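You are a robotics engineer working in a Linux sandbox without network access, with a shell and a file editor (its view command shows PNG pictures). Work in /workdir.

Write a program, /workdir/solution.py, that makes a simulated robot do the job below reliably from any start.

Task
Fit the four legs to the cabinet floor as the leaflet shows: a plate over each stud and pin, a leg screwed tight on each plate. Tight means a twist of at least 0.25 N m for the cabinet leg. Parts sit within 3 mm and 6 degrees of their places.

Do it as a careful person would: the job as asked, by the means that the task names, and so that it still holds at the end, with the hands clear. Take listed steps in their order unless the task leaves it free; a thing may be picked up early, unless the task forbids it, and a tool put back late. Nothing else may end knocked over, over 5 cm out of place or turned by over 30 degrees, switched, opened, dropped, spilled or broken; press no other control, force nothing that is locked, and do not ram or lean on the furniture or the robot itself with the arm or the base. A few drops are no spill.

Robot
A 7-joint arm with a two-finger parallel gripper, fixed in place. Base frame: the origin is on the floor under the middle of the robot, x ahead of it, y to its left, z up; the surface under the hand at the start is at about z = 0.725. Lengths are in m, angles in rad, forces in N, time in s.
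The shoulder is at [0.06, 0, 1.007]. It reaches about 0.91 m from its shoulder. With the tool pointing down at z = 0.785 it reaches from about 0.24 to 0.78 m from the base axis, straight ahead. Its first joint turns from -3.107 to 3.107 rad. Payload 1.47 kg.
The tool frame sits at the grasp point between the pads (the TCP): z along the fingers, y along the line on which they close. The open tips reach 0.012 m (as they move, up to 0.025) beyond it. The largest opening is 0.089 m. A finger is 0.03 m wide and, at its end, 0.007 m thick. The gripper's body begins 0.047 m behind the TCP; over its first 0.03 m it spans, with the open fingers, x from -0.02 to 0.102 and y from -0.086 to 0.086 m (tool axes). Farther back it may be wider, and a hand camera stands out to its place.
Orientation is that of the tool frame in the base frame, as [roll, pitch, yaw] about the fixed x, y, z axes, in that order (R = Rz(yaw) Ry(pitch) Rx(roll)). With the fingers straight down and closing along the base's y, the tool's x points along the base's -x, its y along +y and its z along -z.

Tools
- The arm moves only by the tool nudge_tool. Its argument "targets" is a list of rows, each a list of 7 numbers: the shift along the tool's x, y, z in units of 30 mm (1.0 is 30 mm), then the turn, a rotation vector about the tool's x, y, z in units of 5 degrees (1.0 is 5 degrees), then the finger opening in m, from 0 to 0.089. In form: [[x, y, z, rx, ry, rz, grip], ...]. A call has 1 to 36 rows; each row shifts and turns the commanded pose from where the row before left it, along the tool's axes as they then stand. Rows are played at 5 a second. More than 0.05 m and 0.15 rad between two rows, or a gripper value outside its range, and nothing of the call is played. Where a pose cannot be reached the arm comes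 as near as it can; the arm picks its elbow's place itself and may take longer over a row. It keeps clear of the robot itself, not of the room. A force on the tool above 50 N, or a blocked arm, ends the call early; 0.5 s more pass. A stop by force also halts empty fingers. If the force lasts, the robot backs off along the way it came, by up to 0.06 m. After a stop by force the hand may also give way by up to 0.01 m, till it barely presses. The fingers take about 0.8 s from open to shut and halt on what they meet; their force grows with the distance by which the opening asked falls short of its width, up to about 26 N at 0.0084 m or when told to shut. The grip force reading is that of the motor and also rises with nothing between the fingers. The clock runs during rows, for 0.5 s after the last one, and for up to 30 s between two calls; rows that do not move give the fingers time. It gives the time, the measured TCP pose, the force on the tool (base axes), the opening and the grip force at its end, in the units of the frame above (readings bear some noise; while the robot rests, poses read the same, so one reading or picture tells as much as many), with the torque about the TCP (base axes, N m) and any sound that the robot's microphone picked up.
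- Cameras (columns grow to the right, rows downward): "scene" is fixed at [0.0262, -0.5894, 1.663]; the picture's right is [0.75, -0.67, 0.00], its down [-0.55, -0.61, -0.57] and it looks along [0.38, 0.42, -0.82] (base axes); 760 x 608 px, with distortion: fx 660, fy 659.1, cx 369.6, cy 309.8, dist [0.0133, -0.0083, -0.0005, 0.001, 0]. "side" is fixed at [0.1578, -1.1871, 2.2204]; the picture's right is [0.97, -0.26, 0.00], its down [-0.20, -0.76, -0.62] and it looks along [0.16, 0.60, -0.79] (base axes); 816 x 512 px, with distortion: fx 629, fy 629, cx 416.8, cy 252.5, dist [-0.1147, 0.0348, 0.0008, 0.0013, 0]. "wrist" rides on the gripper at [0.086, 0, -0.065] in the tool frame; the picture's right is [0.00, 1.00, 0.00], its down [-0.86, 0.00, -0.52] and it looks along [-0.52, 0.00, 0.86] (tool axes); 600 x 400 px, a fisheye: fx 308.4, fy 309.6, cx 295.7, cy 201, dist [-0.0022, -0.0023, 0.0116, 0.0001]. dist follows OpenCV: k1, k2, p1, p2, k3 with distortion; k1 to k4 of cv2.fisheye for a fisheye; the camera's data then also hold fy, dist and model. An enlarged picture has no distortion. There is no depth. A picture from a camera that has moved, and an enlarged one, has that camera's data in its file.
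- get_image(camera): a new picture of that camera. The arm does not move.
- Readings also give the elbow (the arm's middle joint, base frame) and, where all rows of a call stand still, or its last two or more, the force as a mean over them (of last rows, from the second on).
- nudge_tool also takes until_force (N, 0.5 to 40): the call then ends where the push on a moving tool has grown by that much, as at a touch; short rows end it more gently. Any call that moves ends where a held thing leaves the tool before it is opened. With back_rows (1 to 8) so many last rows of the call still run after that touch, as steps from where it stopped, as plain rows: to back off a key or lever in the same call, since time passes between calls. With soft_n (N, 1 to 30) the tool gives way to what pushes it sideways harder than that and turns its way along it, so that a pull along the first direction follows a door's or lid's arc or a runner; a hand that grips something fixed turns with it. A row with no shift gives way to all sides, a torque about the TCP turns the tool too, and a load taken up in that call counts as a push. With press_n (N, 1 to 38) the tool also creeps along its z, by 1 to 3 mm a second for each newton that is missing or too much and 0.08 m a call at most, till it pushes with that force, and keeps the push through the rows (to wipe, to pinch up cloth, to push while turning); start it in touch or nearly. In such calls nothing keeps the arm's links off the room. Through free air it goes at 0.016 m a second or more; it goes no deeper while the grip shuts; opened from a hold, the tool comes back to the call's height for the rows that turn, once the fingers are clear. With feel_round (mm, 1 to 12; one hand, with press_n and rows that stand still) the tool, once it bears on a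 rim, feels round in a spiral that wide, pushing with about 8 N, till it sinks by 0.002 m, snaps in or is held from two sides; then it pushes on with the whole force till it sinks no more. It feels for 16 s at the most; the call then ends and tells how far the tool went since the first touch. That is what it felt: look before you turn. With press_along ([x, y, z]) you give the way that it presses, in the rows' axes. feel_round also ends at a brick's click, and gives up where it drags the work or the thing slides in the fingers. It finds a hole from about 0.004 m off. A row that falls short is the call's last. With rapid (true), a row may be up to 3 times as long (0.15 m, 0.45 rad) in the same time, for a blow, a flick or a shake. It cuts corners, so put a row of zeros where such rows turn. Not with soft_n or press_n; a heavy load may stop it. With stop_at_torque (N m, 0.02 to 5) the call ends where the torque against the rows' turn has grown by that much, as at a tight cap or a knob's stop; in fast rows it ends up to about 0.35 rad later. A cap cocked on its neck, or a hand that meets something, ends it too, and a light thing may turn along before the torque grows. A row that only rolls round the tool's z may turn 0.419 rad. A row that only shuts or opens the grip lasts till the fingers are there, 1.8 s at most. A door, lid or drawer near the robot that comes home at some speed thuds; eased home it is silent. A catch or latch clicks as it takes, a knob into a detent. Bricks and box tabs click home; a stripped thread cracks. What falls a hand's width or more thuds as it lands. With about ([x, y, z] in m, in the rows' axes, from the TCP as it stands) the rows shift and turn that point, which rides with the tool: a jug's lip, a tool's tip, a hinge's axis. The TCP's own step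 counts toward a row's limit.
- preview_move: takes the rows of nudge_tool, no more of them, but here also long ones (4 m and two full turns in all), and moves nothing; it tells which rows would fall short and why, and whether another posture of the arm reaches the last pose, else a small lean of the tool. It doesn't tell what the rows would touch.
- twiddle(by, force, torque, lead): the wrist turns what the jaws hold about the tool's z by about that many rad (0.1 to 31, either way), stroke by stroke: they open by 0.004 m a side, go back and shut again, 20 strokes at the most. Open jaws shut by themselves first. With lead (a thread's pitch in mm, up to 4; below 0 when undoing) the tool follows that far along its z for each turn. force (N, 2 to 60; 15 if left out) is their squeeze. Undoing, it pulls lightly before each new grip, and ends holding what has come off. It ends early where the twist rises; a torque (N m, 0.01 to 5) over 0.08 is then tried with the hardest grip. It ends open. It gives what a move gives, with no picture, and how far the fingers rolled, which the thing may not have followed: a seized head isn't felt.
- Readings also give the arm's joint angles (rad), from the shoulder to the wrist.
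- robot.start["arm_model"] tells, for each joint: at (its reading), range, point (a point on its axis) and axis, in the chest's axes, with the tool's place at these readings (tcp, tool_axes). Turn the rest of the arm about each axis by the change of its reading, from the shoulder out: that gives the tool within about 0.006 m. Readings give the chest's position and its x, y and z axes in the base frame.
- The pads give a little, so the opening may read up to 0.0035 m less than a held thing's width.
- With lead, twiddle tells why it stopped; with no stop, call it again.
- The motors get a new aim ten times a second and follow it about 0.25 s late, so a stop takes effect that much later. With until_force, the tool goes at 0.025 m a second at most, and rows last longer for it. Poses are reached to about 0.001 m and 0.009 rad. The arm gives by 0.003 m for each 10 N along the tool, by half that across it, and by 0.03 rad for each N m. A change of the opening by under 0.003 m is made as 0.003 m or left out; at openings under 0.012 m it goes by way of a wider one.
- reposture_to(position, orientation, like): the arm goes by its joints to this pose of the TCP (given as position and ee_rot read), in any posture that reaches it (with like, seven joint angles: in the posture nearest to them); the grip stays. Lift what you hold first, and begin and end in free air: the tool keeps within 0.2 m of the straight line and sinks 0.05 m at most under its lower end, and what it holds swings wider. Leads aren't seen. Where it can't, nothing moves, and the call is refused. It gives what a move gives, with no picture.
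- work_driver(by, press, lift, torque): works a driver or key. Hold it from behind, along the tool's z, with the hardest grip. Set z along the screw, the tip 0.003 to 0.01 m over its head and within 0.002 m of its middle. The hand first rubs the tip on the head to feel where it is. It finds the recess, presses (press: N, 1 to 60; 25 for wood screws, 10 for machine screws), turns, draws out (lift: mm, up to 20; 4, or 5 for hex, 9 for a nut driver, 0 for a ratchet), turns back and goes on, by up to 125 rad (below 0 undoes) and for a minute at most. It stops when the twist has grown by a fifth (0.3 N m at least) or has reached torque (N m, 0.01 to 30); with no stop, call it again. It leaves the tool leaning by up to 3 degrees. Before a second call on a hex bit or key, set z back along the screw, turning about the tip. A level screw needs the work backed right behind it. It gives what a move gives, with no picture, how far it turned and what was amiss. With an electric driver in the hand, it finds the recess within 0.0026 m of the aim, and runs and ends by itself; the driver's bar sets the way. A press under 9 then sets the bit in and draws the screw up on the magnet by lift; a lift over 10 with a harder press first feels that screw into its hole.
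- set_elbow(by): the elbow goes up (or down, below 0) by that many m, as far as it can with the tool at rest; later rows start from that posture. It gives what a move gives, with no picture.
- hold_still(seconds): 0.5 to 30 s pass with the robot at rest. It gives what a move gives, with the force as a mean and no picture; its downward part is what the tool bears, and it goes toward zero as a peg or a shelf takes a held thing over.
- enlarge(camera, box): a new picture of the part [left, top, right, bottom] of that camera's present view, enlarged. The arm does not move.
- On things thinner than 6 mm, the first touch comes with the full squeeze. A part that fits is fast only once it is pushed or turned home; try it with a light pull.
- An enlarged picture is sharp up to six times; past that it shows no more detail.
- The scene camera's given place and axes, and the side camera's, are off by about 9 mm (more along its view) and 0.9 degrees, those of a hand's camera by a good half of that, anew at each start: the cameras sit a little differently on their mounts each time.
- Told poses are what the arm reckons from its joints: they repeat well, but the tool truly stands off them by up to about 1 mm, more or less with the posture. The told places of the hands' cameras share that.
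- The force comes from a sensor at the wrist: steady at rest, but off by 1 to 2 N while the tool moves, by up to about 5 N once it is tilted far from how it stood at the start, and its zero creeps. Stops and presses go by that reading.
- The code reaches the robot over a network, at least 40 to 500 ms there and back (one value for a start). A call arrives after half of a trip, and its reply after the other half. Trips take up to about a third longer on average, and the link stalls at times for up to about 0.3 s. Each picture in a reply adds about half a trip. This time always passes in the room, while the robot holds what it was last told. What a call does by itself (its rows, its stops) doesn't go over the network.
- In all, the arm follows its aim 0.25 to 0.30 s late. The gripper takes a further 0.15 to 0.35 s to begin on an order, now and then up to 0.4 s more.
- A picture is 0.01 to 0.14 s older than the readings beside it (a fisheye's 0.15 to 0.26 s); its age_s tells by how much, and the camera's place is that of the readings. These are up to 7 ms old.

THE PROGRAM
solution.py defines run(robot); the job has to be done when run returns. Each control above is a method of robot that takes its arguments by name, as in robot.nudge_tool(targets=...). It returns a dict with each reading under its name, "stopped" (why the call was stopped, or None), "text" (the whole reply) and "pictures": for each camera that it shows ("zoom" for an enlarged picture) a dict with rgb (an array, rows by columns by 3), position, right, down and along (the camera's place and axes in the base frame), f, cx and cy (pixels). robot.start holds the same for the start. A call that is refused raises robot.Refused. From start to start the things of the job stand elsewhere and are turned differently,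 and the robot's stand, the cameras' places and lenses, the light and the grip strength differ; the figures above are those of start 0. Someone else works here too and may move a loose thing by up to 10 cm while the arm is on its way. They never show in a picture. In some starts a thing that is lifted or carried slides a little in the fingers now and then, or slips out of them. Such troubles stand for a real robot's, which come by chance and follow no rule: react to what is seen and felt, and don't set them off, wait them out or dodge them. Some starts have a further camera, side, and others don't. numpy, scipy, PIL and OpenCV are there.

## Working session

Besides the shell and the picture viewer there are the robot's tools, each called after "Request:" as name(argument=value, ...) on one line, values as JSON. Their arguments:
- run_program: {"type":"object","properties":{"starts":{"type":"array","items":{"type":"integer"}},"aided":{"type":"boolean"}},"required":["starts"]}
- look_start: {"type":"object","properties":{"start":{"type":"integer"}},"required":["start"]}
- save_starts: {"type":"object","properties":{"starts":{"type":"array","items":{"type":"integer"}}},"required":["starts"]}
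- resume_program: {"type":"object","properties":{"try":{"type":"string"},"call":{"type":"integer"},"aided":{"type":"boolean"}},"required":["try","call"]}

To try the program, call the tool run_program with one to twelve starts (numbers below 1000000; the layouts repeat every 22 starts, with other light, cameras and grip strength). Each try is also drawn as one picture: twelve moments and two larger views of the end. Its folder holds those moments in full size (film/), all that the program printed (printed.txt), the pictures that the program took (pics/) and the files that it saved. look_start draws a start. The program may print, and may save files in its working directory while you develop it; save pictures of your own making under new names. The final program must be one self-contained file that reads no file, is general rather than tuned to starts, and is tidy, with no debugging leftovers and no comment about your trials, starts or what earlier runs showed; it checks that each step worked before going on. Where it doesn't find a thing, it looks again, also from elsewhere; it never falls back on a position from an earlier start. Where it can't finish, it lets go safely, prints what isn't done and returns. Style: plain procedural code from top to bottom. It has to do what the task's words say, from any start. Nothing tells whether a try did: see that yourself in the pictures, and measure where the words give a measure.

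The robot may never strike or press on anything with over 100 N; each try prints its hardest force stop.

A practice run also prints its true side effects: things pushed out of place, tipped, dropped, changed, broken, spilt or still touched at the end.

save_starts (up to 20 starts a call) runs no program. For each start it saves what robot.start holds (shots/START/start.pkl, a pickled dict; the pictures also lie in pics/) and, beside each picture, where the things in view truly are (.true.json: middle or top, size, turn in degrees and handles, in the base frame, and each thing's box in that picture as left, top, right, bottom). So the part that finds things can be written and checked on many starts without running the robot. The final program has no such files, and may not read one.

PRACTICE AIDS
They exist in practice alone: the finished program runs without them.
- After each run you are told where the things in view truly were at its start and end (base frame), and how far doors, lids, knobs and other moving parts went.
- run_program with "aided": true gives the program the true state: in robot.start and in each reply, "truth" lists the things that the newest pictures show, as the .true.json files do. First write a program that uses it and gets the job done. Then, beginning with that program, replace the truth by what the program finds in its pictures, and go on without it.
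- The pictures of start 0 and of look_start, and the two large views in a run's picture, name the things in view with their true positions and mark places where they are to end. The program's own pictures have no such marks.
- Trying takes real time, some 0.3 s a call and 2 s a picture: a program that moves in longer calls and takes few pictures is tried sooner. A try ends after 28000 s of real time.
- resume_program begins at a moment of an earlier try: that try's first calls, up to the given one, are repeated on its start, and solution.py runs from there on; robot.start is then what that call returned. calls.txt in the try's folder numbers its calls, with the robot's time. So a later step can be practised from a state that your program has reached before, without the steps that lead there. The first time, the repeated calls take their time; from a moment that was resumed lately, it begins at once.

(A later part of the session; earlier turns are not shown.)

Request:
run_program(starts=[0], aided=true)

```text
start 0: the program ran to its end; ended at 22 s after 14 calls; force stops 0; side effects: none; picture: runs/002_start0/film.png
truly, at the start (base frame, m): cabinet floor panel middle [0.48, 0.01, 0.747], turned -90.0 degrees; leg plate middle [0.651, 0.293, 0.731], turned -1.0 degrees; leg plate middle [0.514, 0.366, 0.731], turned 56.0 degrees; leg plate middle [0.514, -0.316, 0.731], turned -122.0 degrees; leg plate middle [0.712, -0.262, 0.731], turned -133.0 degrees; cabinet leg middle [0.4, 0.436, 0.749], turned 103.0 degrees; cabinet leg middle [0.327, -0.408, 0.749], turned -129.0 degrees; cabinet leg middle [0.501, -0.499, 0.749], turned -101.0 degrees; cabinet leg middle [0.644, 0.422, 0.749], turned 162.0 degrees; leaflet middle [0.793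, 0.023, 0.858], turned -88.0 degrees
truly, at the end (base frame, m): cabinet floor panel middle [0.48, 0.01, 0.747], turned -90.0 degrees; leg plate middle [0.651, 0.293, 0.731], turned -1.0 degrees; leg plate middle [0.514, 0.366, 0.731], turned 56.0 degrees; leg plate middle [0.514, -0.316, 0.731], turned -122.0 degrees; leg plate middle [0.712, -0.262, 0.731], turned -133.0 degrees; cabinet leg middle [0.4, 0.436, 0.749], turned 103.0 degrees; cabinet leg middle [0.327, -0.408, 0.749], turned -129.0 degrees; cabinet leg middle [0.501, -0.499, 0.749], turned -101.0 degrees; cabinet leg middle [0.644, 0.422, 0.749], turned 162.0 degrees; leaflet middle [0.793, 0.023, 0.858], turned -88.0 degrees
ool's z of: [5.76, -0.349]
chest position: [0.0001, -0.0002, 1.007]
chest axes: [[1.0, 0.0, 0.0], [0.0, 1.0, 0.0], [0.0, 0.0, 1.0]] ['stopped', 'text', 'time_s', 'position', 'ee_rot', 'wrist_force', 'wrist_torque', 'opening', 'grip_force', 'joint angles', 'elbow', "joints allow a turn about the tool's z of", 'chest position', 'chest axes', 'truth', 'pictures'] []
{'stopped': None, 'text': 'would fall short: row 1 (row 1: the arm is stretched; short by 0.264 m and 0.0 rad; no clear posture reaches the last pose from here)', 'would fall short': 'row 1 (row 1: the arm is stretched; short by 0.264 m and 0.0 rad; no clear posture reaches the last pose from here)', 'truth': [{'name': 'cabinet floor panel', 'centre': [0.48, 0.01, 0.747], 'size': [0.48, 0.23, 0.045], 'yaw': -90.0, 'tilt': 0, 'foot_top_z': [0.725, 0.77]}, {'name': 'leg plate', 'centre': [0.651, 0.293, 0.731], 'size': [0.085, 0.054, 0.012], 'yaw': -1.0, 'tilt': 0, 'foot_top_z': [0.725, 0.737]}, {'name': 'leg plate', 'centre': [0.514, 0.366, 0.731], 'size': [0.085, 0.054, 0.012], 'yaw': 56.0, 'tilt': 0, 'foot_top_z': [0.725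, 0.737]}, {'name': 'leg plate', 'centre': [0.514, -0.316, 0.731], 'size': [0.085, 0.054, 0.012], 'yaw': -122.0, 'tilt': 0, 'foot_top_z': [0.725, 0.737]}, {'name': 'leg plate', 'centre': [0.712, -0.262, 0.731], 'size': [0.085, 0.054, 0.012], 'yaw': -133.0, 'tilt': 0, 'foot_top_z': [0.725, 0.737]}, {'name': 'cabinet leg', 'centre': [0.4, 0.436, 0.749], 'size': [0.05, 0.05, 0.1], 'yaw': 103.0, 'tilt': 88, 'foot_top_z': [0.722, 0.776]}, {'name': 'cabinet leg', 'centre': [0.327, -0.408, 0.749], 'size': [0.05, 0.05, 0.1], 'yaw': -129.0, 'tilt': 88, 'foot_top_z': [0.722, 0.776]}, {'name': 'cabinet leg', 'centre': [0.501, -0.499, 0.749], 'size': [0.05, 0.05, 0.1], 'yaw': -101.0, 'tilt': 88, 'foot_top_z': [0.722, 0.776]}, {'name': 'cabinet leg', 'centre': [0.644, 0.422, 0.749], 'size': [0.05, 0.05, 0.1], 'yaw': 162.0, 'tilt': 88, 'foot_top_z': [0.722, 0.776]}, {'name': 'leaflet', 'centre': [0.793, 0.023, 0.858], 'size': [0.42, 0.193, 0.265], 'yaw': -88.0, 'tilt': 0, 'foot_top_z': [0.725, 0.99]}], 'pictures': {}}
time_s: 20.5
position: [0.5, 0.0003, 0.9494]
ee_rot: [3.141, 0.0, -3.14]
wrist_force: [-0.2, 0.3, -0.4]
wrist_torque: [-0.06, -0.04, -0.01]
opening: 0.0889
grip_force: 0.1
joint angles: [-0.85, -0.115, 0.826, 2.18, 0.098, 1.044, 3.063]
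elbow: [0.09, 0.0239, 1.302]
chest position: [0.0002, -0.0003, 1.007]
chest axes: [[1.0, 0.0, -0.0001], [0.0, 1.0, 0.0001], [0.0001, -0.0001, 1.0]]
```

```bash
cd /workdir; ls -R runs | head -70; cat runs/002_start0/calls.txt; cut -c1-900 runs/002_start0/printed.txt | grep -v chest | head -120
```

```text
runs:
002_start0

runs/002_start0:
calls.txt
film
film.png
pics
printed.txt
solution.py

runs/002_start0/film:
00_0s.png
01_0s.png
02_7s.png
03_7s.png
04_7s.png
05_12s.png
06_12s.png
07_20s.png
08_20s.png
09_20s.png
10_22s.png
11_22s.png

runs/002_start0/pics:
000_scene.json
000_scene.png
000_side.json
000_side.png
000_wrist.json
000_wrist.png
001_zoom.json
001_zoom.png
003_wrist.json
003_wrist.png
004_zoom.json
004_zoom.png
007_zoom.json
007_zoom.png
010_zoom.json
010_zoom.png
015_wrist.json
015_wrist.png
016_zoom.json
016_zoom.png
017_zoom.json
017_zoom.png
1 0.2 s enlarge
2 3.3 s nudge_tool
3 3.7 s get_image
4 4.3 s enlarge
5 7.3 s nudge_tool
6 7.7 s enlarge
7 10.8 s nudge_tool
8 12.1 s nudge_tool
9 12.5 s enlarge
10 13.1 s preview_move
11 20.5 s reposture_to
12 20.9 s get_image
13 21.4 s enlarge
14 22.1 s enlarge
/workdir/runs/002_start0 ['.link', 'solution.py', 'printed.txt', 'pics'] True 3.13.15 (main, Aug  5 2026, 12:25:43) [GCC 15.3.0] 2
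['Refused', 'start']
[{'name': 'cabinet floor panel', 'centre': [0.48, 0.01, 0.747], 'size': [0.48, 0.23, 0.045], 'yaw': -90.0, 'tilt': 0, 'foot_top_z': [0.725, 0.77]}, {'name': 'leg plate', 'centre': [0.651, 0.293, 0.731], 'size': [0.085, 0.054, 0.012], 'yaw': -1.0, 'tilt': 0, 'foot_top_z': [0.725, 0.737]}]
2.17 times; it has an f, cx and cy of its own {'position': array([ 0.0262, -0.5894,  1.663 ]), 'right': array([ 0.7453, -0.6667,  0.    ]), 'down': array([-0.5496, -0.6144, -0.5661]), 'along': array([ 0.3774,  0.4219, -0.8244]), 'f': 1432.7, 'cx': 141.1, 'cy': 671.2, 'age_s': 0.041, 'rgb': (607, 760, 3)} ['stopped', 'text', '2.17 times; it has an f, cx and cy of its own', 'truth', 'pictures']
1.6062119007110596 [0.514, 0.366, 0.8] time_s: 3.3
position: [0.5142, 0.3651, 0.8006]
ee_rot: [3.142, 0.0, 3.141]
wrist_force: [-0.2, 0.3, 0.0]
wrist_torque: [-0.05, -0.04, 0.0]
opening: 0.0889
grip_force: 0.1
joint angles: [0.52, 0.583, 0.182, 1.745, -0.134, 0.826, -2.379]
elbow: [0.2331, 0.1101, 1.223]
joints allow a turn about the tool's z of: [6.109, -1.047]
taken
0.698345422744751 2.74 times; it has an f, cx and cy of its own {'position': array([0.428 , 0.3647, 0.8657]), 'right': array([5.e-04, 1.e+00, 3.e-04]), 'down': array([ 8.549e-01, -6.000e-04,  5.187e-01]), 'along': array([ 0.5187, -0.    , -0.8549]), 'f': 845.2, 'cx': 286.0, 'cy': 239.2, 'age_s': 0.229, 'rgb': (600, 600, 3)}
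1.527855396270752 [0.4, 0.436, 0.83] time_s: 7.3
position: [0.4002, 0.4365, 0.8295]
ee_rot: [-3.14, 0.0, -2.941]
wrist_force: [-0.1, 0.8, 0.1]
wrist_torque: [-0.11, -0.04, 0.0]
opening: 0.0889
grip_force: 0.0
joint angles: [0.682, 0.454, 0.251, 1.868, -0.148, 0.841, -2.334]
elbow: [0.1871, 0.1199, 1.2479]
joints allow a turn about the tool's z of: [6.109, -1.222]
1.5183370113372803 [0.42, 0.2, 0.83] time_s: 10.8
position: [0.4199, 0.201, 0.8294]
ee_rot: [3.136, -0.002, -3.141]
wrist_force: [-0.3, 0.5, 0.1]
wrist_torque: [-0.07, -0.05, -0.01]
opening: 0.0889
grip_force: 0.0
joint angles: [0.354, 0.038, 0.154, 2.44, -0.002, 0.663, -2.634]
elbow: [0.1161, 0.0291, 1.298]
joints allow a turn about the tool's z of: [5.585, -0.349]
0.7635891437530518 [0.42, 0.2, 0.8] time_s: 12.1
position: [0.4203, 0.1998, 0.8003]
ee_rot: [-3.137, 0.002, 3.141]
wrist_force: [-0.1, 0.4, 0.1]
wrist_torque: [-0.05, 0.0, 0.0]
opening: 0.0889
grip_force: 0.0
joint angles: [0.358, 0.112, 0.15, 2.456, -0.042, 0.576, -2.601]
elbow: [0.1361, 0.0369, 1.292]
joints allow a turn about the tool's z of: [5.76, -0.349]
{'stopped': None, 'text': 'would fall short: row 1 (row 1: the arm is stretched; short by 0.264 m and 0.0 rad; no clear posture reaches the last pose from here)', 'would fall short': 'row 1 (row 1: the arm is stretched; short by 0.264 m and 0.0 rad; no clear posture reaches the last pose from here)', 'truth': [{'name': 'cabinet floor panel', 'centre': [0.48, 0.01, 0.747], 'size': [0.48, 0.23, 0.045], 'yaw': -90.0, 'tilt': 0, 'foot_top_z': [0.725, 0.77]}, {'name': 'leg plate', 'centre': [0.651, 0.293, 0.731], 'size': [0.085, 0.054, 0.012], 'yaw': -1.0, 'tilt': 0, 'foot_top_z': [0.725, 0.737]}, {'name': 'leg plate', 'centre': [0.514, 0.366, 0.731], 'size': [0.085, 0.054, 0.012], 'yaw': 56.0, 'tilt':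 0, 'foot_top_z': [0.725, 0.737]}, {'name': 'leg plate', 'centre': [0.514, -0.316, 0.731], 'size': [0.085, 0.054, 0.012], 'yaw': -122.0, 'tilt': 0, 'foot_top_z': [0.725, 0.737]}, {'name': 'leg p
time_s: 20.5
position: [0.5, 0.0003, 0.9494]
ee_rot: [3.141, 0.0, -3.14]
wrist_force: [-0.2, 0.3, -0.4]
wrist_torque: [-0.06, -0.04, -0.01]
opening: 0.0889
grip_force: 0.1
joint angles: [-0.85, -0.115, 0.826, 2.18, 0.098, 1.044, 3.063]
elbow: [0.09, 0.0239, 1.302]
```

```bash
cd /workdir; cat > mont.py <<'EOF'
import sys,cv2,numpy as np
def mont(out,files,cols=3,w=600,h=450,label=True):
    ims=[]
    for f in files:
        im=cv2.imread(f) if isinstance(f,str) else f
        s=min(w/im.shape[1],h/im.shape[0]); im=cv2.resize(im,None,fx=s,fy=s,interpolation=cv2.INTER_AREA if s<1 else cv2.INTER_CUBIC)
        c=np.zeros((h,w,3),np.uint8); c[:im.shape[0],:im.shape[1]]=im[:h,:w]
        if label and isinstance(f,str): cv2.putText(c,f.split('/')[-1][:-4],(4,14),0,0.5,(0,255,255),1)
        ims.append(c)
    while len(ims)%cols: ims.append(ims[0]*0)
    cv2.imwrite(out,np.vstack([np.hstack(ims[i:i+cols]) for i in range(0,len(ims),cols)]))
if __name__=='__main__':
    mont(sys.argv[1],sys.argv[5:],int(sys.argv[2]),int(sys.argv[3]),int(sys.argv[4]))
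EOF
P=runs/002_start0/pics; python3 mont.py view/a.png 3 660 560 $P/001_zoom.png $P/003_wrist.png $P/004_zoom.png $P/007_zoom.png $P/010_zoom.png $P/016_zoom.png
```

```text
(no output)
```

View /workdir/view/a.png

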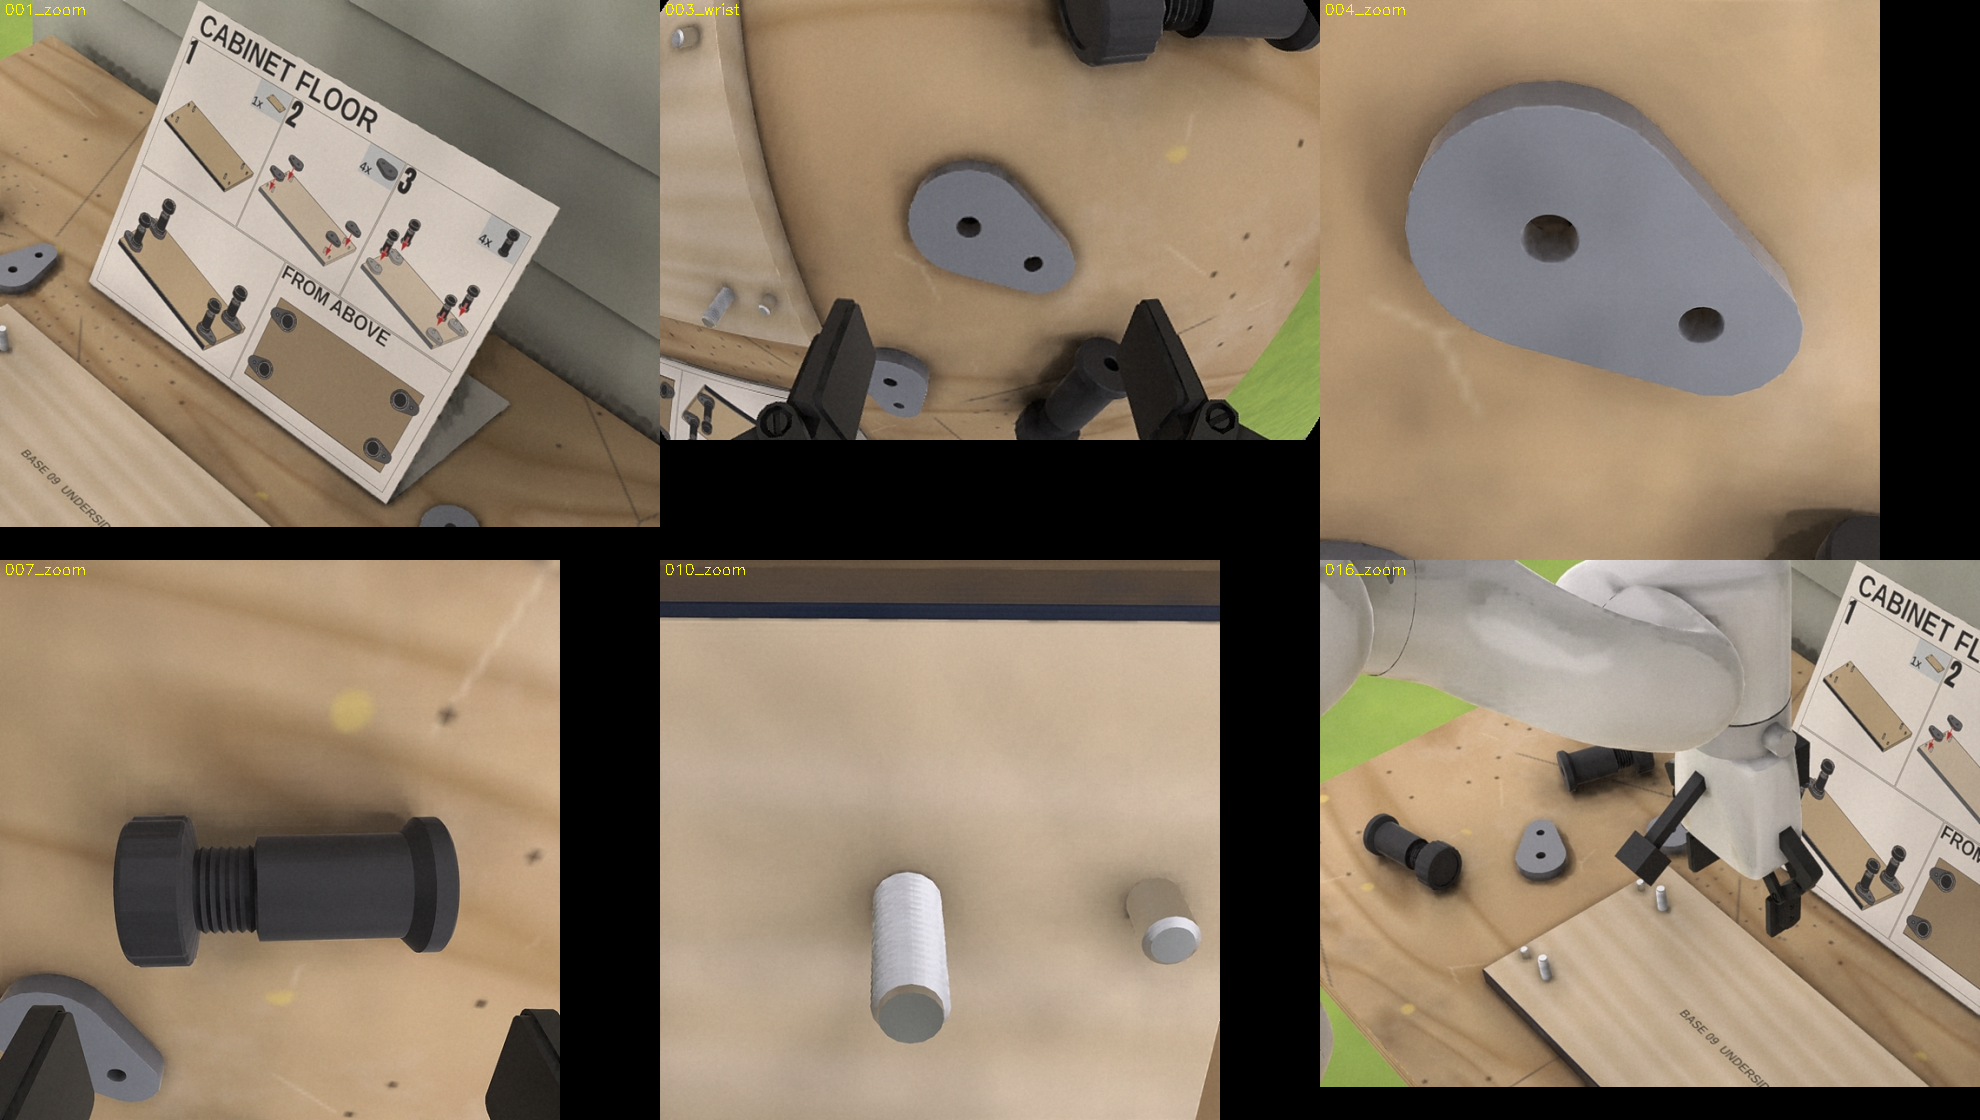

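```bash
cd /workdir; mkdir -p dev; cat > dev/rec.py <<'EOF'
import pickle, time, numpy as np
class Rec:
    """Development wrapper: logs every call and keeps the replies."""
    def __init__(s, robot, verbose=True):
        s._r=robot; s.start=robot.start; s.Refused=robot.Refused; s.n=0; s.verbose=verbose
        s.f=open('log.pkl','wb'); pickle.dump(('start',{},robot.start,''),s.f); s.tag=''
    def __getattr__(s,name):
        fn=getattr(s._r,name)
        def call(**kw):
            t=time.time(); s.n+=1
            try: r=fn(**kw)
            except s.Refused as e:
                print(f'  #{s.n} {name} REFUSED {e}'); raise
            pickle.dump((name,kw,r,s.tag),s.f); s.f.flush()
            if s.verbose:
                k={a:(b if a!='targets' else len(b)) for a,b in kw.items() if a not in('like','position','orientation')}
                std=('time_s','position','ee_rot','wrist_force','wrist_torque','opening','grip_force','joint angles','elbow','joints allow','chest')
                extra=[l for l in r['text'].split('\n') if not l.startswith(std)]
                if 'position' in r:
                    print(f"  #{s.n} {name}{k} t={r['time_s']} p={r['position']} e={r['ee_rot']} F={r['wrist_force']} T={r['wrist_torque']} o={r['opening']} g={r['grip_force']} q={np.round(r['joint angles'],2).tolist()} stop={r['stopped']} {extra or ''} ({time.time()-t:.1f}s)")
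                else: print(f"  #{s.n} {name}{k} {extra if name=='preview_move' else ''} ({time.time()-t:.1f}s)")
            return r
        return call
def load(d):
    out=[]
    with open(d+'/log.pkl','rb') as f:
        while True:
            try: out.append(pickle.load(f))
            except EOFError: return out
EOF
cat > dev/basic.py <<'EOF'
import numpy as np
from scipy.spatial.transform import Rotation as Rot
def pose(r): return np.array(r['position']), Rot.from_euler('xyz', r['ee_rot']).as_matrix()
def rows_to(p,R,p1,R1,g,step=0.04):
    rv=Rot.from_matrix(R.T@R1).as_rotvec()
    n=int(max(1,np.ceil(np.linalg.norm(p1-p)/step),np.ceil(np.linalg.norm(rv)/0.13)))
    out=[]
    for i in range(n):
        Ri=R@Rot.from_rotvec(rv*i/n).as_matrix()
        out.append([*(Ri.T@(p1-p)/n/0.03),*(np.degrees(rv/n)/5),g])
    return [[float(x) for x in r] for r in out]
def down(yaw,tilt=(0,0)): return Rot.from_rotvec([tilt[0],tilt[1],0]).as_matrix()@Rot.from_euler('xyz',[np.pi,0,yaw]).as_matrix()
CAMP=np.array([0.086,0,-0.065]); CAMR=np.array([[0,1,0],[-0.8549,0,-0.5188],[-0.5188,0,0.8549]])
def wbox(r,X,size):
    p,R=pose(r); c=CAMR@(R.T@(np.array(X)-p)-CAMP); th=np.arctan2(np.hypot(c[0],c[1]),c[2]); d=c[:2]/np.hypot(c[0],c[1])*th*308+[296,201]
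    h=max(50,308*size/2/np.linalg.norm(c))
    return [int(max(0,d[0]-h)),int(max(0,d[1]-h)),int(min(600,d[0]+h)),int(min(400,d[1]+h))]
def sbox(pic,X,size):
    c=np.array([pic['right'],pic['down'],pic['along']])@(np.array(X)-pic['position']); d=c[:2]/c[2]*pic['f']+[pic['cx'],pic['cy']]; h=pic['f']*size/2/c[2]
    H,W=pic['rgb'].shape[:2]
    return [int(max(0,d[0]-h)),int(max(0,d[1]-h)),int(min(W,d[0]+h)),int(min(H,d[1]+h))]
EOF
cat > solution.py <<'EOF'
import sys; sys.path.insert(0,'/workdir/dev')
from basic import *
from rec import Rec
def run(robot):
    robot=Rec(robot); r=robot.start
    def go(p1,R1,g=0.089,step=0.04,**kw):
        nonlocal r
        print('go',np.round(p1,4))
        r=robot.nudge_tool(targets=rows_to(*pose(r),np.array(p1),R1,g,step),**kw)
    r=robot.reposture_to(position=[0.45,0,1.0],orientation=[3.1416,0,0],like=[0,0,0,2,0,1.2,0])
    robot.get_image(camera='wrist')
    go([0.48,0,0.85],down(0))
    print('zero moves')
    for i in range(3): r=robot.nudge_tool(targets=[[0,0,0,0,0,0,0.089]])
    print('0.3 mm steps x')
    for s in [1,1,1,1,-1,-1,-1,-1,-1,-1]: r=robot.nudge_tool(targets=[[0.01*s,0,0,0,0,0,0.089]])
    print('0.3 mm steps y')
    for s in [1,1,1,1,-1,-1,-1,-1,-1,-1]: r=robot.nudge_tool(targets=[[0,0.01*s,0,0,0,0,0.089]])
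    for i in range(4): go([0.48,0,0.85],down(0))
    for g in [0.089,0.075,0.064,0.054,0.036,0.0]:
        go([0.48,0,0.78],down(0),g)
        r=robot.nudge_tool(targets=[[0,0,0,0,0,0,g]]*3)
        go([0.48,0,0.745],down(0),g,step=0.001,until_force=3)
        r=robot.hold_still(seconds=0.5)
        go([0.48,0,0.78],down(0),g)
    robot.tag='gripper'
    for yaw in [-0.6,0.97,2.5]:
        go([0.45,0,0.85],down(yaw))
        for c in ['scene','side']: robot.enlarge(camera=c,box=sbox(robot.start['pictures'][c],[0.45,0,0.96],0.34))
    go([0.45,0,0.85],down(0))
    robot.tag='stud'
    X=np.array([0.41,0.20,0.76])
    for yaw,tilt,d in [(0,(0,0),0.06),(1.57,(0,0),0.06),(2.8,(0,0),0.06),(1.57,(0,0),0.16),(0,(0.5,0),0.08),(0,(-0.5,0),0.08),(0,(0,0.4),0.08),(-1.57,(0,0),0.06)]:
        R=down(yaw,tilt); go(X-d*R[:,2],R); robot.enlarge(camera='wrist',box=wbox(r,X,0.09)); robot.get_image(camera='wrist')
EOF
```

```text
(no output)
```

Request:
run_program(starts=[0], aided=true)

```text
start 0: the program ran to its end; ended at 151 s after 94 calls; force stops 0; side effects: none; picture: runs/003_start0/film.png
truly, at the start (base frame, m): cabinet floor panel middle [0.48, 0.01, 0.747], turned -90.0 degrees; leg plate middle [0.651, 0.293, 0.731], turned -1.0 degrees; leg plate middle [0.514, 0.366, 0.731], turned 56.0 degrees; leg plate middle [0.514, -0.316, 0.731], turned -122.0 degrees; leg plate middle [0.712, -0.262, 0.731], turned -133.0 degrees; cabinet leg middle [0.4, 0.436, 0.749], turned 103.0 degrees; cabinet leg middle [0.327, -0.408, 0.749], turned -129.0 degrees; cabinet leg middle [0.501, -0.499, 0.749], turned -101.0 degrees; cabinet leg middle [0.644, 0.422, 0.749], turned 162.0 degrees; leaflet middle [0.793, 0.023, 0.858], turned -88.0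 degrees
truly, at the end (base frame, m): cabinet floor panel middle [0.48, 0.01, 0.747], turned -90.0 degrees; leg plate middle [0.651, 0.293, 0.731], turned -1.0 degrees; leg plate middle [0.514, 0.366, 0.731], turned 56.0 degrees; leg plate middle [0.514, -0.316, 0.731], turned -122.0 degrees; leg plate middle [0.712, -0.262, 0.731], turned -133.0 degrees; cabinet leg middle [0.4, 0.436, 0.749], turned 103.0 degrees; cabinet leg middle [0.327, -0.408, 0.749], turned -129.0 degrees; cabinet leg middle [0.501, -0.499, 0.749], turned -101.0 degrees; cabinet leg middle [0.644, 0.422, 0.749], turned 162.0 degrees; leaflet middle [0.793, 0.023, 0.858], turned -88.0 degrees
': [204, 126, 388, 310]}  (0.9s)
  #73 get_image{'camera': 'wrist'}  (1.0s)
go [0.41 0.2  0.82]
  #74 nudge_tool{'targets': 13} t=123.6 p=[0.4098, 0.1996, 0.8204] e=[-3.14, 0.0, 1.578] F=[-0.4, 0.3, -0.3] T=[-0.04, -0.05, 0.0] o=0.0889 g=0.0 q=[0.23, 0.04, 0.29, 2.48, -0.02, 0.63, -1.05] stop=None  (2.3s)
  #75 enlarge{'camera': 'wrist', 'box': [205, 126, 387, 308]}  (1.3s)
  #76 get_image{'camera': 'wrist'}  (1.1s)
go [0.41 0.2  0.82]
  #77 nudge_tool{'targets': 10} t=127.7 p=[0.4098, 0.1997, 0.8203] e=[3.142, -0.002, 2.801] F=[-0.3, 0.5, -0.2] T=[-0.08, -0.04, -0.01] o=0.0889 g=0.1 q=[0.2, 0.04, 0.32, 2.48, -0.02, 0.63, -2.27] stop=None  (2.0s)
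  #78 enlarge{'camera': 'wrist', 'box': [205, 127, 387, 309]}  (0.8s)
  #79 get_image{'camera': 'wrist'}  (1.1s)
go [0.41 0.2  0.92]
  #80 nudge_tool{'targets': 10} t=131.7 p=[0.4092, 0.2002, 0.921] e=[3.133, -0.002, 1.565] F=[-0.4, 0.1, -0.3] T=[-0.01, -0.06, 0.0] o=0.0889 g=0.0 q=[0.16, -0.18, 0.35, 2.37, 0.07, 0.94, -1.1] stop=None  (1.8s)
  #81 enlarge{'camera': 'wrist', 'box': [237, 88, 352, 202]}  (1.4s)
  #82 get_image{'camera': 'wrist'}  (0.9s)
go [0.41   0.1616 0.8302]
  #83 nudge_tool{'targets': 13} t=136.5 p=[0.41, 0.1606, 0.8299] e=[-2.648, 0.0, 0.0] F=[-0.6, 0.2, 0.0] T=[-0.03, -0.07, -0.04] o=0.0889 g=0.0 q=[0.05, -0.06, 0.2, 2.6, 0.87, 0.66, -0.47] stop=None  (2.4s)
  #84 enlarge{'camera': 'wrist', 'box': [211, 115, 375, 279]}  (0.8s)
  #85 get_image{'camera': 'wrist'}  (1.0s)
go [0.41   0.2384 0.8302]
  #86 nudge_tool{'targets': 8} t=141.0 p=[0.4098, 0.2379, 0.8298] e=[2.646, -0.004, 0.002] F=[0.0, 0.3, 0.2] T=[-0.02, -0.02, 0.01] o=0.0889 g=0.0 q=[0.37, 0.33, 0.43, 2.07, -0.51, 1.2, 1.1] stop=None  (1.8s)
  #87 enlarge{'camera': 'wrist', 'box': [213, 116, 378, 281]}  (1.2s)
  #88 get_image{'camera': 'wrist'}  (1.0s)
go [0.4412 0.2    0.8337]
  #89 nudge_tool{'targets': 5} t=144.1 p=[0.4406, 0.2016, 0.8344] e=[-3.138, 0.405, 0.005] F=[-0.8, 0.5, 0.0] T=[-0.07, -0.11, 0.02] o=0.0889 g=0.0 q=[0.0, 0.36, 0.44, 1.99, 0.02, 1.19, 0.43] stop=None  (1.1s)
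  #90 enlarge{'camera': 'wrist', 'box': [216, 113, 381, 277]}  (0.8s)
  #91 get_image{'camera': 'wrist'}  (0.9s)
go [0.41 0.2  0.82]
  #92 nudge_tool{'targets': 13} t=149.5 p=[0.4104, 0.1992, 0.8201] e=[3.14, -0.007, -1.571] F=[-0.4, 0.4, 0.2] T=[-0.06, -0.06, 0.0] o=0.0889 g=0.0 q=[0.18, 0.04, 0.34, 2.47, -0.03, 0.64, 2.11] stop=None  (2.5s)
  #93 enlarge{'camera': 'wrist', 'box': [205, 129, 387, 311]}  (1.1s)
  #94 get_image{'camera': 'wrist'}  (0.8s)
```

```bash
cd /workdir; d=$(ls -d runs/* | tail -1); echo $d; sed -e 's/nudge_tool//; s/stop=None//' $d/printed.txt | cut -c1-215 | head -90
```

```text
runs/003_start0
  #1 reposture_to{} t=3.9 p=[0.45, -0.0005, 1.0001] e=[-3.14, -0.002, 0.002] F=[0.0, 0.5, 0.1] T=[-0.06, 0.0, -0.01] o=0.0889 g=0.0 q=[-0.02, -0.29, 0.02, 2.24, 0.01, 1.19, -0.01]   (2.6s)
  #2 get_image{'camera': 'wrist'}  (0.9s)
go [0.48 0.   0.85]
  #3 {'targets': 4} t=6.2 p=[0.4794, -0.0002, 0.8506] e=[3.138, 0.003, -0.007] F=[0.3, 0.3, 0.3] T=[-0.03, 0.03, -0.02] o=0.0889 g=0.1 q=[-0.02, 0.02, 0.02, 2.39, -0.0, 0.74, 0.01]   (1.1s)
zero moves
  #4 {'targets': 1} t=7.4 p=[0.4798, 0.0005, 0.8498] e=[3.138, 0.002, -0.005] F=[0.0, 0.3, 0.0] T=[-0.04, -0.02, -0.02] o=0.0889 g=0.0 q=[-0.02, 0.02, 0.02, 2.39, -0.01, 0.74, 0.01]  ['mean force: [0.02, 0.2, 0.09]'
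  #5 {'targets': 1} t=8.5 p=[0.4798, 0.0005, 0.8497] e=[3.138, 0.002, -0.005] F=[0.0, 0.3, 0.1] T=[-0.03, -0.01, -0.02] o=0.0889 g=0.2 q=[-0.02, 0.02, 0.02, 2.39, -0.01, 0.74, 0.01]  ['mean force: [-0.03, 0.19, 0.07
  #6 {'targets': 1} t=9.6 p=[0.4798, 0.0005, 0.8497] e=[3.138, 0.002, -0.005] F=[-0.1, 0.3, 0.0] T=[-0.04, -0.02, -0.02] o=0.0889 g=0.1 q=[-0.02, 0.02, 0.02, 2.39, -0.01, 0.74, 0.01]  ['mean force: [-0.04, 0.19, 0.0
0.3 mm steps x
  #7 {'targets': 1} t=10.7 p=[0.4798, 0.0005, 0.8497] e=[3.138, 0.002, -0.005] F=[-0.1, 0.0, 0.2] T=[0.0, -0.02, -0.02] o=0.0889 g=0.1 q=[-0.02, 0.02, 0.02, 2.39, -0.01, 0.74, 0.01]   (0.7s)
  #8 {'targets': 1} t=11.9 p=[0.4798, 0.0005, 0.8498] e=[3.138, 0.002, -0.005] F=[0.0, 0.0, 0.1] T=[0.0, -0.01, -0.02] o=0.0889 g=0.1 q=[-0.02, 0.02, 0.02, 2.39, -0.01, 0.74, 0.01]   (0.7s)
  #9 {'targets': 1} t=13.0 p=[0.4805, -0.0004, 0.8496] e=[3.138, 0.002, -0.005] F=[-0.2, 0.2, 0.0] T=[-0.04, -0.04, -0.02] o=0.0889 g=0.0 q=[-0.02, 0.02, 0.02, 2.39, -0.01, 0.74, 0.01]   (1.0s)
  #10 {'targets': 1} t=14.1 p=[0.4805, -0.0002, 0.8497] e=[3.138, 0.002, -0.005] F=[-0.3, 0.3, 0.1] T=[-0.05, -0.05, -0.02] o=0.0889 g=0.1 q=[-0.02, 0.02, 0.02, 2.39, -0.01, 0.74, 0.01]   (0.7s)
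  #11 {'targets': 1} t=15.2 p=[0.4805, -0.0002, 0.8497] e=[3.138, 0.002, -0.005] F=[-0.2, 0.4, 0.1] T=[-0.06, -0.04, -0.01] o=0.0889 g=0.0 q=[-0.02, 0.02, 0.02, 2.39, -0.01, 0.74, 0.01]   (0.7s)
  #12 {'targets': 1} t=16.4 p=[0.4805, -0.0002, 0.8497] e=[3.138, 0.002, -0.005] F=[-0.2, 0.3, 0.2] T=[-0.05, -0.03, -0.02] o=0.0889 g=0.0 q=[-0.02, 0.02, 0.02, 2.39, -0.01, 0.74, 0.01]   (0.7s)
  #13 {'targets': 1} t=17.5 p=[0.4796, 0.0006, 0.8499] e=[3.138, 0.002, -0.005] F=[-0.3, 0.2, 0.0] T=[-0.03, -0.06, -0.01] o=0.0889 g=0.1 q=[-0.02, 0.02, 0.02, 2.39, -0.01, 0.74, 0.01]   (0.7s)
  #14 {'targets': 1} t=18.6 p=[0.4797, 0.0005, 0.8499] e=[3.138, 0.002, -0.005] F=[-0.1, 0.1, -0.1] T=[-0.01, -0.02, -0.01] o=0.0889 g=0.0 q=[-0.02, 0.02, 0.02, 2.39, -0.01, 0.74, 0.01]   (1.0s)
  #15 {'targets': 1} t=19.7 p=[0.4797, 0.0005, 0.8499] e=[3.138, 0.002, -0.005] F=[0.0, 0.1, 0.0] T=[-0.02, -0.01, -0.01] o=0.0889 g=0.0 q=[-0.02, 0.02, 0.02, 2.39, -0.01, 0.74, 0.01]   (0.6s)
  #16 {'targets': 1} t=20.8 p=[0.4792, -0.0004, 0.8498] e=[3.138, 0.002, -0.005] F=[0.0, 0.1, -0.2] T=[-0.02, 0.0, -0.01] o=0.0889 g=0.0 q=[-0.02, 0.01, 0.02, 2.39, -0.0, 0.74, 0.01]   (0.6s)
0.3 mm steps y
  #17 {'targets': 1} t=22.0 p=[0.4792, -0.0003, 0.8498] e=[3.138, 0.002, -0.005] F=[-0.2, 0.1, -0.3] T=[-0.02, -0.03, -0.01] o=0.0889 g=0.1 q=[-0.02, 0.02, 0.02, 2.39, -0.0, 0.74, 0.01]   (0.7s)
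  #18 {'targets': 1} t=23.1 p=[0.4792, -0.0003, 0.8498] e=[3.138, 0.002, -0.005] F=[-0.1, 0.3, -0.3] T=[-0.04, -0.02, -0.01] o=0.0889 g=0.1 q=[-0.02, 0.02, 0.02, 2.39, -0.0, 0.74, 0.01]   (0.7s)
  #19 {'targets': 1} t=24.2 p=[0.4792, -0.0003, 0.8498] e=[3.138, 0.002, -0.005] F=[-0.2, 0.2, -0.4] T=[-0.02, -0.03, -0.01] o=0.0889 g=0.0 q=[-0.02, 0.02, 0.02, 2.39, -0.0, 0.74, 0.01]   (0.9s)
  #20 {'targets': 1} t=25.3 p=[0.4792, -0.0003, 0.8498] e=[3.138, 0.002, -0.005] F=[-0.1, 0.2, -0.3] T=[-0.02, -0.03, -0.01] o=0.0889 g=0.1 q=[-0.02, 0.02, 0.02, 2.39, -0.0, 0.74, 0.01]   (0.7s)
  #21 {'targets': 1} t=26.5 p=[0.4792, -0.0003, 0.8498] e=[3.138, 0.002, -0.005] F=[-0.1, 0.1, -0.2] T=[-0.01, -0.03, -0.01] o=0.0889 g=0.0 q=[-0.02, 0.02, 0.02, 2.39, -0.0, 0.74, 0.01]   (0.8s)
  #22 {'targets': 1} t=27.6 p=[0.4792, -0.0003, 0.8498] e=[3.138, 0.002, -0.005] F=[-0.2, 0.1, -0.4] T=[-0.01, -0.04, -0.01] o=0.0889 g=0.2 q=[-0.02, 0.02, 0.02, 2.39, -0.0, 0.74, 0.01]   (0.8s)
  #23 {'targets': 1} t=28.7 p=[0.4792, -0.0003, 0.8498] e=[3.138, 0.002, -0.005] F=[0.1, 0.2, -0.4] T=[-0.02, 0.01, -0.01] o=0.0889 g=0.0 q=[-0.02, 0.02, 0.02, 2.39, -0.0, 0.74, 0.01]   (0.8s)
  #24 {'targets': 1} t=29.8 p=[0.4792, -0.0003, 0.8498] e=[3.138, 0.002, -0.005] F=[0.0, 0.1, -0.3] T=[-0.02, 0.0, -0.01] o=0.0889 g=0.1 q=[-0.02, 0.02, 0.02, 2.39, -0.0, 0.74, 0.01]   (1.1s)
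  #25 {'targets': 1} t=30.9 p=[0.4792, 0.0013, 0.8497] e=[3.138, 0.002, -0.005] F=[-0.2, 0.3, -0.1] T=[-0.04, -0.03, 0.0] o=0.0889 g=0.1 q=[-0.02, 0.01, 0.02, 2.39, -0.01, 0.74, 0.01]   (0.8s)
  #26 {'targets': 1} t=32.0 p=[0.4792, 0.0012, 0.8497] e=[3.138, 0.002, -0.005] F=[-0.3, 0.0, -0.1] T=[0.0, -0.05, -0.01] o=0.0889 g=0.0 q=[-0.02, 0.01, 0.02, 2.39, -0.0, 0.74, 0.01]   (0.7s)
go [0.48 0.   0.85]
  #27 {'targets': 1} t=33.1 p=[0.4803, -0.0005, 0.8498] e=[-3.138, -0.003, 0.004] F=[0.1, 0.3, -0.2] T=[-0.05, -0.01, 0.0] o=0.0889 g=0.1 q=[-0.02, 0.01, 0.02, 2.4, 0.0, 0.73, -0.01]   (0.7s)
go [0.48 0.   0.85]
  #28 {'targets': 1} t=34.2 p=[0.4794, 0.0004, 0.8501] e=[3.138, 0.002, 0.003] F=[-0.1, 0.2, 0.0] T=[-0.03, -0.03, 0.0] o=0.0889 g=0.1 q=[-0.02, 0.02, 0.02, 2.39, -0.01, 0.74, 0.0]   (0.7s)
go [0.48 0.   0.85]
  #29 {'targets': 1} t=35.4 p=[0.4799, -0.0007, 0.8499] e=[-3.138, -0.003, -0.005] F=[0.0, 0.2, -0.1] T=[-0.02, -0.01, 0.0] o=0.0889 g=0.1 q=[-0.02, 0.01, 0.02, 2.4, 0.0, 0.73, 0.0]   (1.0s)
go [0.48 0.   0.85]
  #30 {'targets': 1} t=36.5 p=[0.4802, 0.0012, 0.85] e=[3.138, 0.002, 0.004] F=[-0.3, -0.1, 0.1] T=[0.01, -0.04, 0.0] o=0.0889 g=0.1 q=[-0.02, 0.02, 0.02, 2.39, -0.01, 0.74, 0.0]   (0.7s)
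go [0.48 0.   0.78]
  #31 {'targets': 2} t=37.8 p=[0.4794, -0.0006, 0.7799] e=[-3.138, 0.0, -0.005] F=[-0.2, 0.3, 0.2] T=[-0.04, -0.04, 0.0] o=0.0889 g=0.1 q=[-0.02, 0.19, 0.02, 2.44, -0.0, 0.52, 0.0]   (0.9s)
  #32 {'targets': 3} t=39.4 p=[0.4795, -0.0004, 0.7805] e=[-3.138, -0.002, -0.005] F=[-0.2, 0.2, -0.3] T=[-0.03, -0.04, 0.01] o=0.0889 g=0.0 q=[-0.02, 0.18, 0.02, 2.44, -0.0, 0.52, 0.0]  ['mean force: [-0.12, 0.23, 
go [0.48  0.    0.745]
  #33 {'targets': 36, 'until_force': 3} t=45.8 p=[0.4803, -0.0007, 0.7552] e=[-3.142, 0.0, -0.002] F=[-0.3, 0.2, 0.4] T=[-0.01, -0.04, 0.0] o=0.0889 g=0.1 q=[-0.02, 0.26, 0.02, 2.43, -0.01, 0.45, 0.01] stop=stopped 
  #34 hold_still{'seconds': 0.5} t=47.2 p=[0.4803, -0.0007, 0.7552] e=[-3.142, 0.0, -0.002] F=[-0.2, 0.4, 0.0] T=[-0.05, -0.04, 0.01] o=0.0889 g=0.0 q=[-0.02, 0.26, 0.02, 2.43, -0.01, 0.45, 0.01]  ['mean force: [-0.
go [0.48 0.   0.78]
  #35 {'targets': 1} t=48.3 p=[0.4787, 0.0001, 0.7796] e=[-3.142, 0.0, -0.002] F=[-0.1, -0.1, -0.1] T=[0.01, -0.01, 0.0] o=0.0889 g=0.1 q=[-0.02, 0.18, 0.02, 2.44, -0.01, 0.52, 0.01]   (1.0s)
go [0.48 0.   0.78]
  #36 {'targets': 1} t=50.0 p=[0.4809, 0.0002, 0.7797] e=[3.141, 0.0, 0.007] F=[-0.3, 0.2, -0.2] T=[-0.04, -0.04, 0.0] o=0.0748 g=0.2 q=[-0.02, 0.19, 0.02, 2.43, -0.01, 0.52, -0.0]   (1.1s)
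  #37 {'targets': 3} t=51.5 p=[0.481, 0.0002, 0.7797] e=[3.141, 0.0, 0.007] F=[-0.2, 0.2, -0.1] T=[-0.04, -0.04, -0.01] o=0.0748 g=0.1 q=[-0.02, 0.19, 0.02, 2.43, -0.01, 0.52, -0.0]  ['mean force: [-0.32, 0.16, -0.0
go [0.48  0.    0.745]
  #38 {'targets': 35, 'until_force': 3} t=57.0 p=[0.4811, -0.0001, 0.7605] e=[3.141, 0.0, 0.007] F=[-0.6, 0.2, 0.5] T=[-0.02, -0.05, 0.0] o=0.0748 g=0.1 q=[-0.02, 0.25, 0.02, 2.43, -0.01, 0.47, -0.0] stop=stopped in
  #39 hold_still{'seconds': 0.5} t=58.4 p=[0.4812, -0.0001, 0.7606] e=[3.141, 0.0, 0.007] F=[-0.5, 0.2, 0.3] T=[-0.02, -0.05, 0.0] o=0.0748 g=0.4 q=[-0.02, 0.25, 0.02, 2.43, -0.01, 0.47, 0.0]  ['mean force: [-0.51, 
go [0.48 0.   0.78]
  #40 {'targets': 1} t=59.5 p=[0.4791, 0.0006, 0.7789] e=[3.141, 0.002, -0.002] F=[-0.5, -0.2, 0.0] T=[0.02, -0.07, -0.01] o=0.0748 g=0.0 q=[-0.02, 0.19, 0.02, 2.44, -0.01, 0.52, 0.01]   (0.9s)
go [0.48 0.   0.78]
  #41 {'targets': 1} t=61.3 p=[0.4803, -0.0005, 0.7809] e=[3.141, 0.0, -0.002] F=[-0.4, 0.1, -0.1] T=[-0.01, -0.06, 0.0] o=0.064 g=0.1 q=[-0.02, 0.19, 0.02, 2.43, -0.01, 0.52, 0.0]   (1.1s)
  #42 {'targets': 3} t=62.8 p=[0.4803, -0.0005, 0.7808] e=[3.141, 0.0, -0.002] F=[-0.3, 0.1, -0.1] T=[-0.02, -0.05, 0.0] o=0.064 g=0.1 q=[-0.02, 0.19, 0.02, 2.43, -0.01, 0.52, 0.0]  ['mean force: [-0.28, 0.07, -0.02
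go [0.48  0.    0.745]
  #43 {'targets': 36, 'until_force': 3} t=67.7 p=[0.4809, -0.0005, 0.7634] e=[3.141, 0.0, -0.002] F=[-0.2, 0.2, 0.2] T=[-0.03, -0.04, -0.01] o=0.064 g=0.0 q=[-0.02, 0.24, 0.02, 2.43, -0.01, 0.47, 0.01] stop=stopped 
  #44 hold_still{'seconds': 0.5} t=69.0 p=[0.4808, -0.0005, 0.7634] e=[3.141, 0.0, -0.002] F=[-0.2, 0.3, 0.4] T=[-0.05, 0.0, 0.0] o=0.064 g=0.1 q=[-0.02, 0.24, 0.02, 2.43, -0.01, 0.47, 0.01]  ['mean force: [-0.18, 0
go [0.48 0.   0.78]
  #45 {'targets': 1} t=70.1 p=[0.4793, 0.0001, 0.7795] e=[3.141, 0.0, -0.002] F=[-0.4, 0.2, -0.2] T=[-0.02, -0.06, -0.01] o=0.064 g=0.0 q=[-0.02, 0.19, 0.02, 2.44, -0.01, 0.52, 0.01]   (1.0s)
go [0.48 0.   0.78]
  #46 {'targets': 1} t=71.8 p=[0.4806, 0.0006, 0.7809] e=[3.141, 0.0, -0.002] F=[0.1, 0.3, -0.2] T=[-0.04, 0.02, 0.0] o=0.0539 g=0.1 q=[-0.02, 0.19, 0.02, 2.43, -0.01, 0.52, 0.01]   (1.0s)
  #47 {'targets': 3} t=73.3 p=[0.4805, 0.0006, 0.7809] e=[3.141, 0.0, -0.002] F=[0.0, 0.4, -0.2] T=[-0.06, 0.01, 0.0] o=0.0539 g=0.2 q=[-0.02, 0.19, 0.02, 2.43, -0.01, 0.52, 0.01]  ['mean force: [-0.14, 0.32, -0.17]
go [0.48  0.    0.745]
  #48 {'targets': 36, 'until_force': 3} t=77.8 p=[0.481, -0.0003, 0.7653] e=[3.141, 0.0, -0.002] F=[-0.2, 0.1, 0.6] T=[-0.01, -0.01, 0.0] o=0.0539 g=0.3 q=[-0.02, 0.23, 0.02, 2.43, -0.01, 0.48, 0.01] stop=stopped in
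  #49 hold_still{'seconds': 0.5} t=79.2 p=[0.4809, -0.0003, 0.7653] e=[3.141, 0.0, -0.002] F=[-0.3, 0.0, 0.3] T=[0.0, -0.04, 0.0] o=0.0539 g=0.0 q=[-0.02, 0.23, 0.02, 2.43, -0.01, 0.48, 0.01]  ['mean force: [-0.09, 
go [0.48 0.   0.78]
  #50 {'targets': 1} t=80.3 p=[0.4789, 0.0008, 0.7798] e=[3.141, 0.0, -0.002] F=[-0.4, 0.5, 0.0] T=[-0.08, -0.05, 0.0] o=0.0539 g=0.1 q=[-0.02, 0.19, 0.02, 2.44, -0.01, 0.52, 0.01]   (1.0s)
go [0.48 0.   0.78]
  #51 {'targets': 1} t=82.0 p=[0.4804, -0.0002, 0.7806] e=[3.141, 0.0, 0.007] F=[-0.3, 0.2, -0.2] T=[-0.03, -0.05, -0.01] o=0.0361 g=0.0 q=[-0.02, 0.19, 0.02, 2.43, -0.01, 0.52, -0.0]   (1.0s)
  #52 {'targets': 3} t=83.5 p=[0.4803, -0.0001, 0.7805] e=[3.141, 0.0, 0.007] F=[-0.2, 0.3, -0.2] T=[-0.04, -0.03, -0.01] o=0.0361 g=0.1 q=[-0.02, 0.19, 0.02, 2.43, -0.01, 0.52, -0.0]  ['mean force: [-0.19, 0.19, -0
go [0.48  0.    0.745]
  #53 {'targets': 36, 'until_force': 3} t=87.4 p=[0.4811, -0.0005, 0.7677] e=[3.141, 0.0, 0.007] F=[-0.2, 0.5, 0.3] T=[-0.07, -0.02, 0.0] o=0.0361 g=0.0 q=[-0.02, 0.22, 0.02, 2.43, -0.01, 0.49, -0.0] stop=stopped in
  #54 hold_still{'seconds': 0.5} t=88.8 p=[0.4812, -0.0005, 0.7677] e=[3.141, 0.0, 0.007] F=[-0.2, 0.5, -0.1] T=[-0.08, -0.03, 0.0] o=0.0361 g=0.1 q=[-0.02, 0.22, 0.02, 2.43, -0.01, 0.49, -0.0]  ['mean force: [-0.21
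go [0.48 0.   0.78]
  #55 {'targets': 1} t=89.9 p=[0.4789, -0.0002, 0.7792] e=[-3.141, 0.0, -0.003] F=[-0.2, 0.2, 0.1] T=[-0.02, -0.03, 0.01] o=0.0361 g=0.1 q=[-0.02, 0.19, 0.02, 2.44, -0.01, 0.52, 0.01]   (1.0s)
go [0.48 0.   0.78]
  #56 {'targets': 1} t=91.5 p=[0.4806, 0.0006, 0.7804] e=[-3.141, 0.0, -0.002] F=[-0.2, 0.2, -0.3] T=[-0.03, -0.03, -0.01] o=0.0 g=21.5 q=[-0.02, 0.19, 0.02, 2.43, -0.01, 0.52, 0.01]   (1.1s)
  #57 {'targets': 3} t=93.0 p=[0.4806, 0.0006, 0.7804] e=[-3.141, 0.0, -0.002] F=[-0.2, 0.2, -0.2] T=[-0.03, -0.03, -0.01] o=0.0 g=21.2 q=[-0.02, 0.19, 0.02, 2.43, -0.01, 0.52, 0.01]  ['mean force: [-0.14, 0.18, -0.
go [0.48  0.    0.745]
  #58 {'targets': 36, 'until_force': 3} t=97.0 p=[0.4807, 0.0003, 0.7674] e=[-3.141, 0.0, -0.002] F=[-0.3, 0.3, 0.0] T=[-0.04, -0.04, 0.0] o=0.0 g=20.8 q=[-0.02, 0.22, 0.02, 2.43, -0.01, 0.48, 0.01] stop=stopped in 
  #59 hold_still{'seconds': 0.5} t=98.3 p=[0.4807, 0.0003, 0.7674] e=[-3.141, 0.0, -0.002] F=[-0.2, 0.4, 0.0] T=[-0.05, -0.02, 0.0] o=0.0 g=20.8 q=[-0.02, 0.22, 0.02, 2.43, -0.01, 0.48, 0.01]  ['mean force: [-0.31, 
go [0.48 0.   0.78]
  #60 {'targets': 1} t=99.5 p=[0.4795, -0.0005, 0.7797] e=[-3.141, 0.0, -0.002] F=[-0.3, 0.1, 0.0] T=[-0.01, -0.05, -0.01] o=0.0 g=20.7 q=[-0.02, 0.19, 0.02, 2.44, -0.0, 0.52, 0.0]   (0.9s)
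go [0.45 0.   0.85]
  #61 {'targets': 5} t=101.4 p=[0.4496, 0.0006, 0.8504] e=[3.14, -0.003, -0.597] F=[-0.3, 0.4, -0.2] T=[-0.05, -0.03, 0.0] o=0.0889 g=0.1 q=[0.01, -0.08, -0.01, 2.5, -0.01, 0.72, 0.61]   (1.4s)
  #62 enlarge{'camera': 'scene', 'box': [204, 64, 431, 291]}  (1.1s)
  #63 enlarge{'camera': 'side', 'box': [347, 126, 470, 248]}  (1.1s)
```

```bash
cd /workdir; d=runs/003_start0; grep '#33 ' $d/printed.txt | cut -c200-; ls $d/pics | grep png | tr '\n' ' '; F=($(ls $d/pics/*zoom.png)); python3 mont.py view/a.png 3 500 480 ${F[0]} ${F[2]} ${F[4]} ${F[1]} ${F[3]} ${F[5]}; python3 mont.py view/b.png 4 400 400 ${F[@]:6:8}
```

```text
 0.45, 0.01] stop=stopped in row 28: the force on the tool changed by as much as was asked; the commanded pose now lies on the row's line, as far along as the tool got ["stopped in row 28: the force on the tool changed by as much as was asked; the commanded pose now lies on the row's line, as far along as the tool got"] (4.8s)
000_scene.png 000_side.png 000_wrist.png 002_wrist.png 078_zoom.png 079_zoom.png 082_zoom.png 083_zoom.png 086_zoom.png 087_zoom.png 091_zoom.png 092_wrist.png 095_zoom.png 096_wrist.png 098_zoom.png 099_wrist.png 102_zoom.png 103_wrist.png 105_zoom.png 106_wrist.png 109_zoom.png 110_wrist.png 112_zoom.png 113_wrist.png 116_zoom.png 117_wrist.png 
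```

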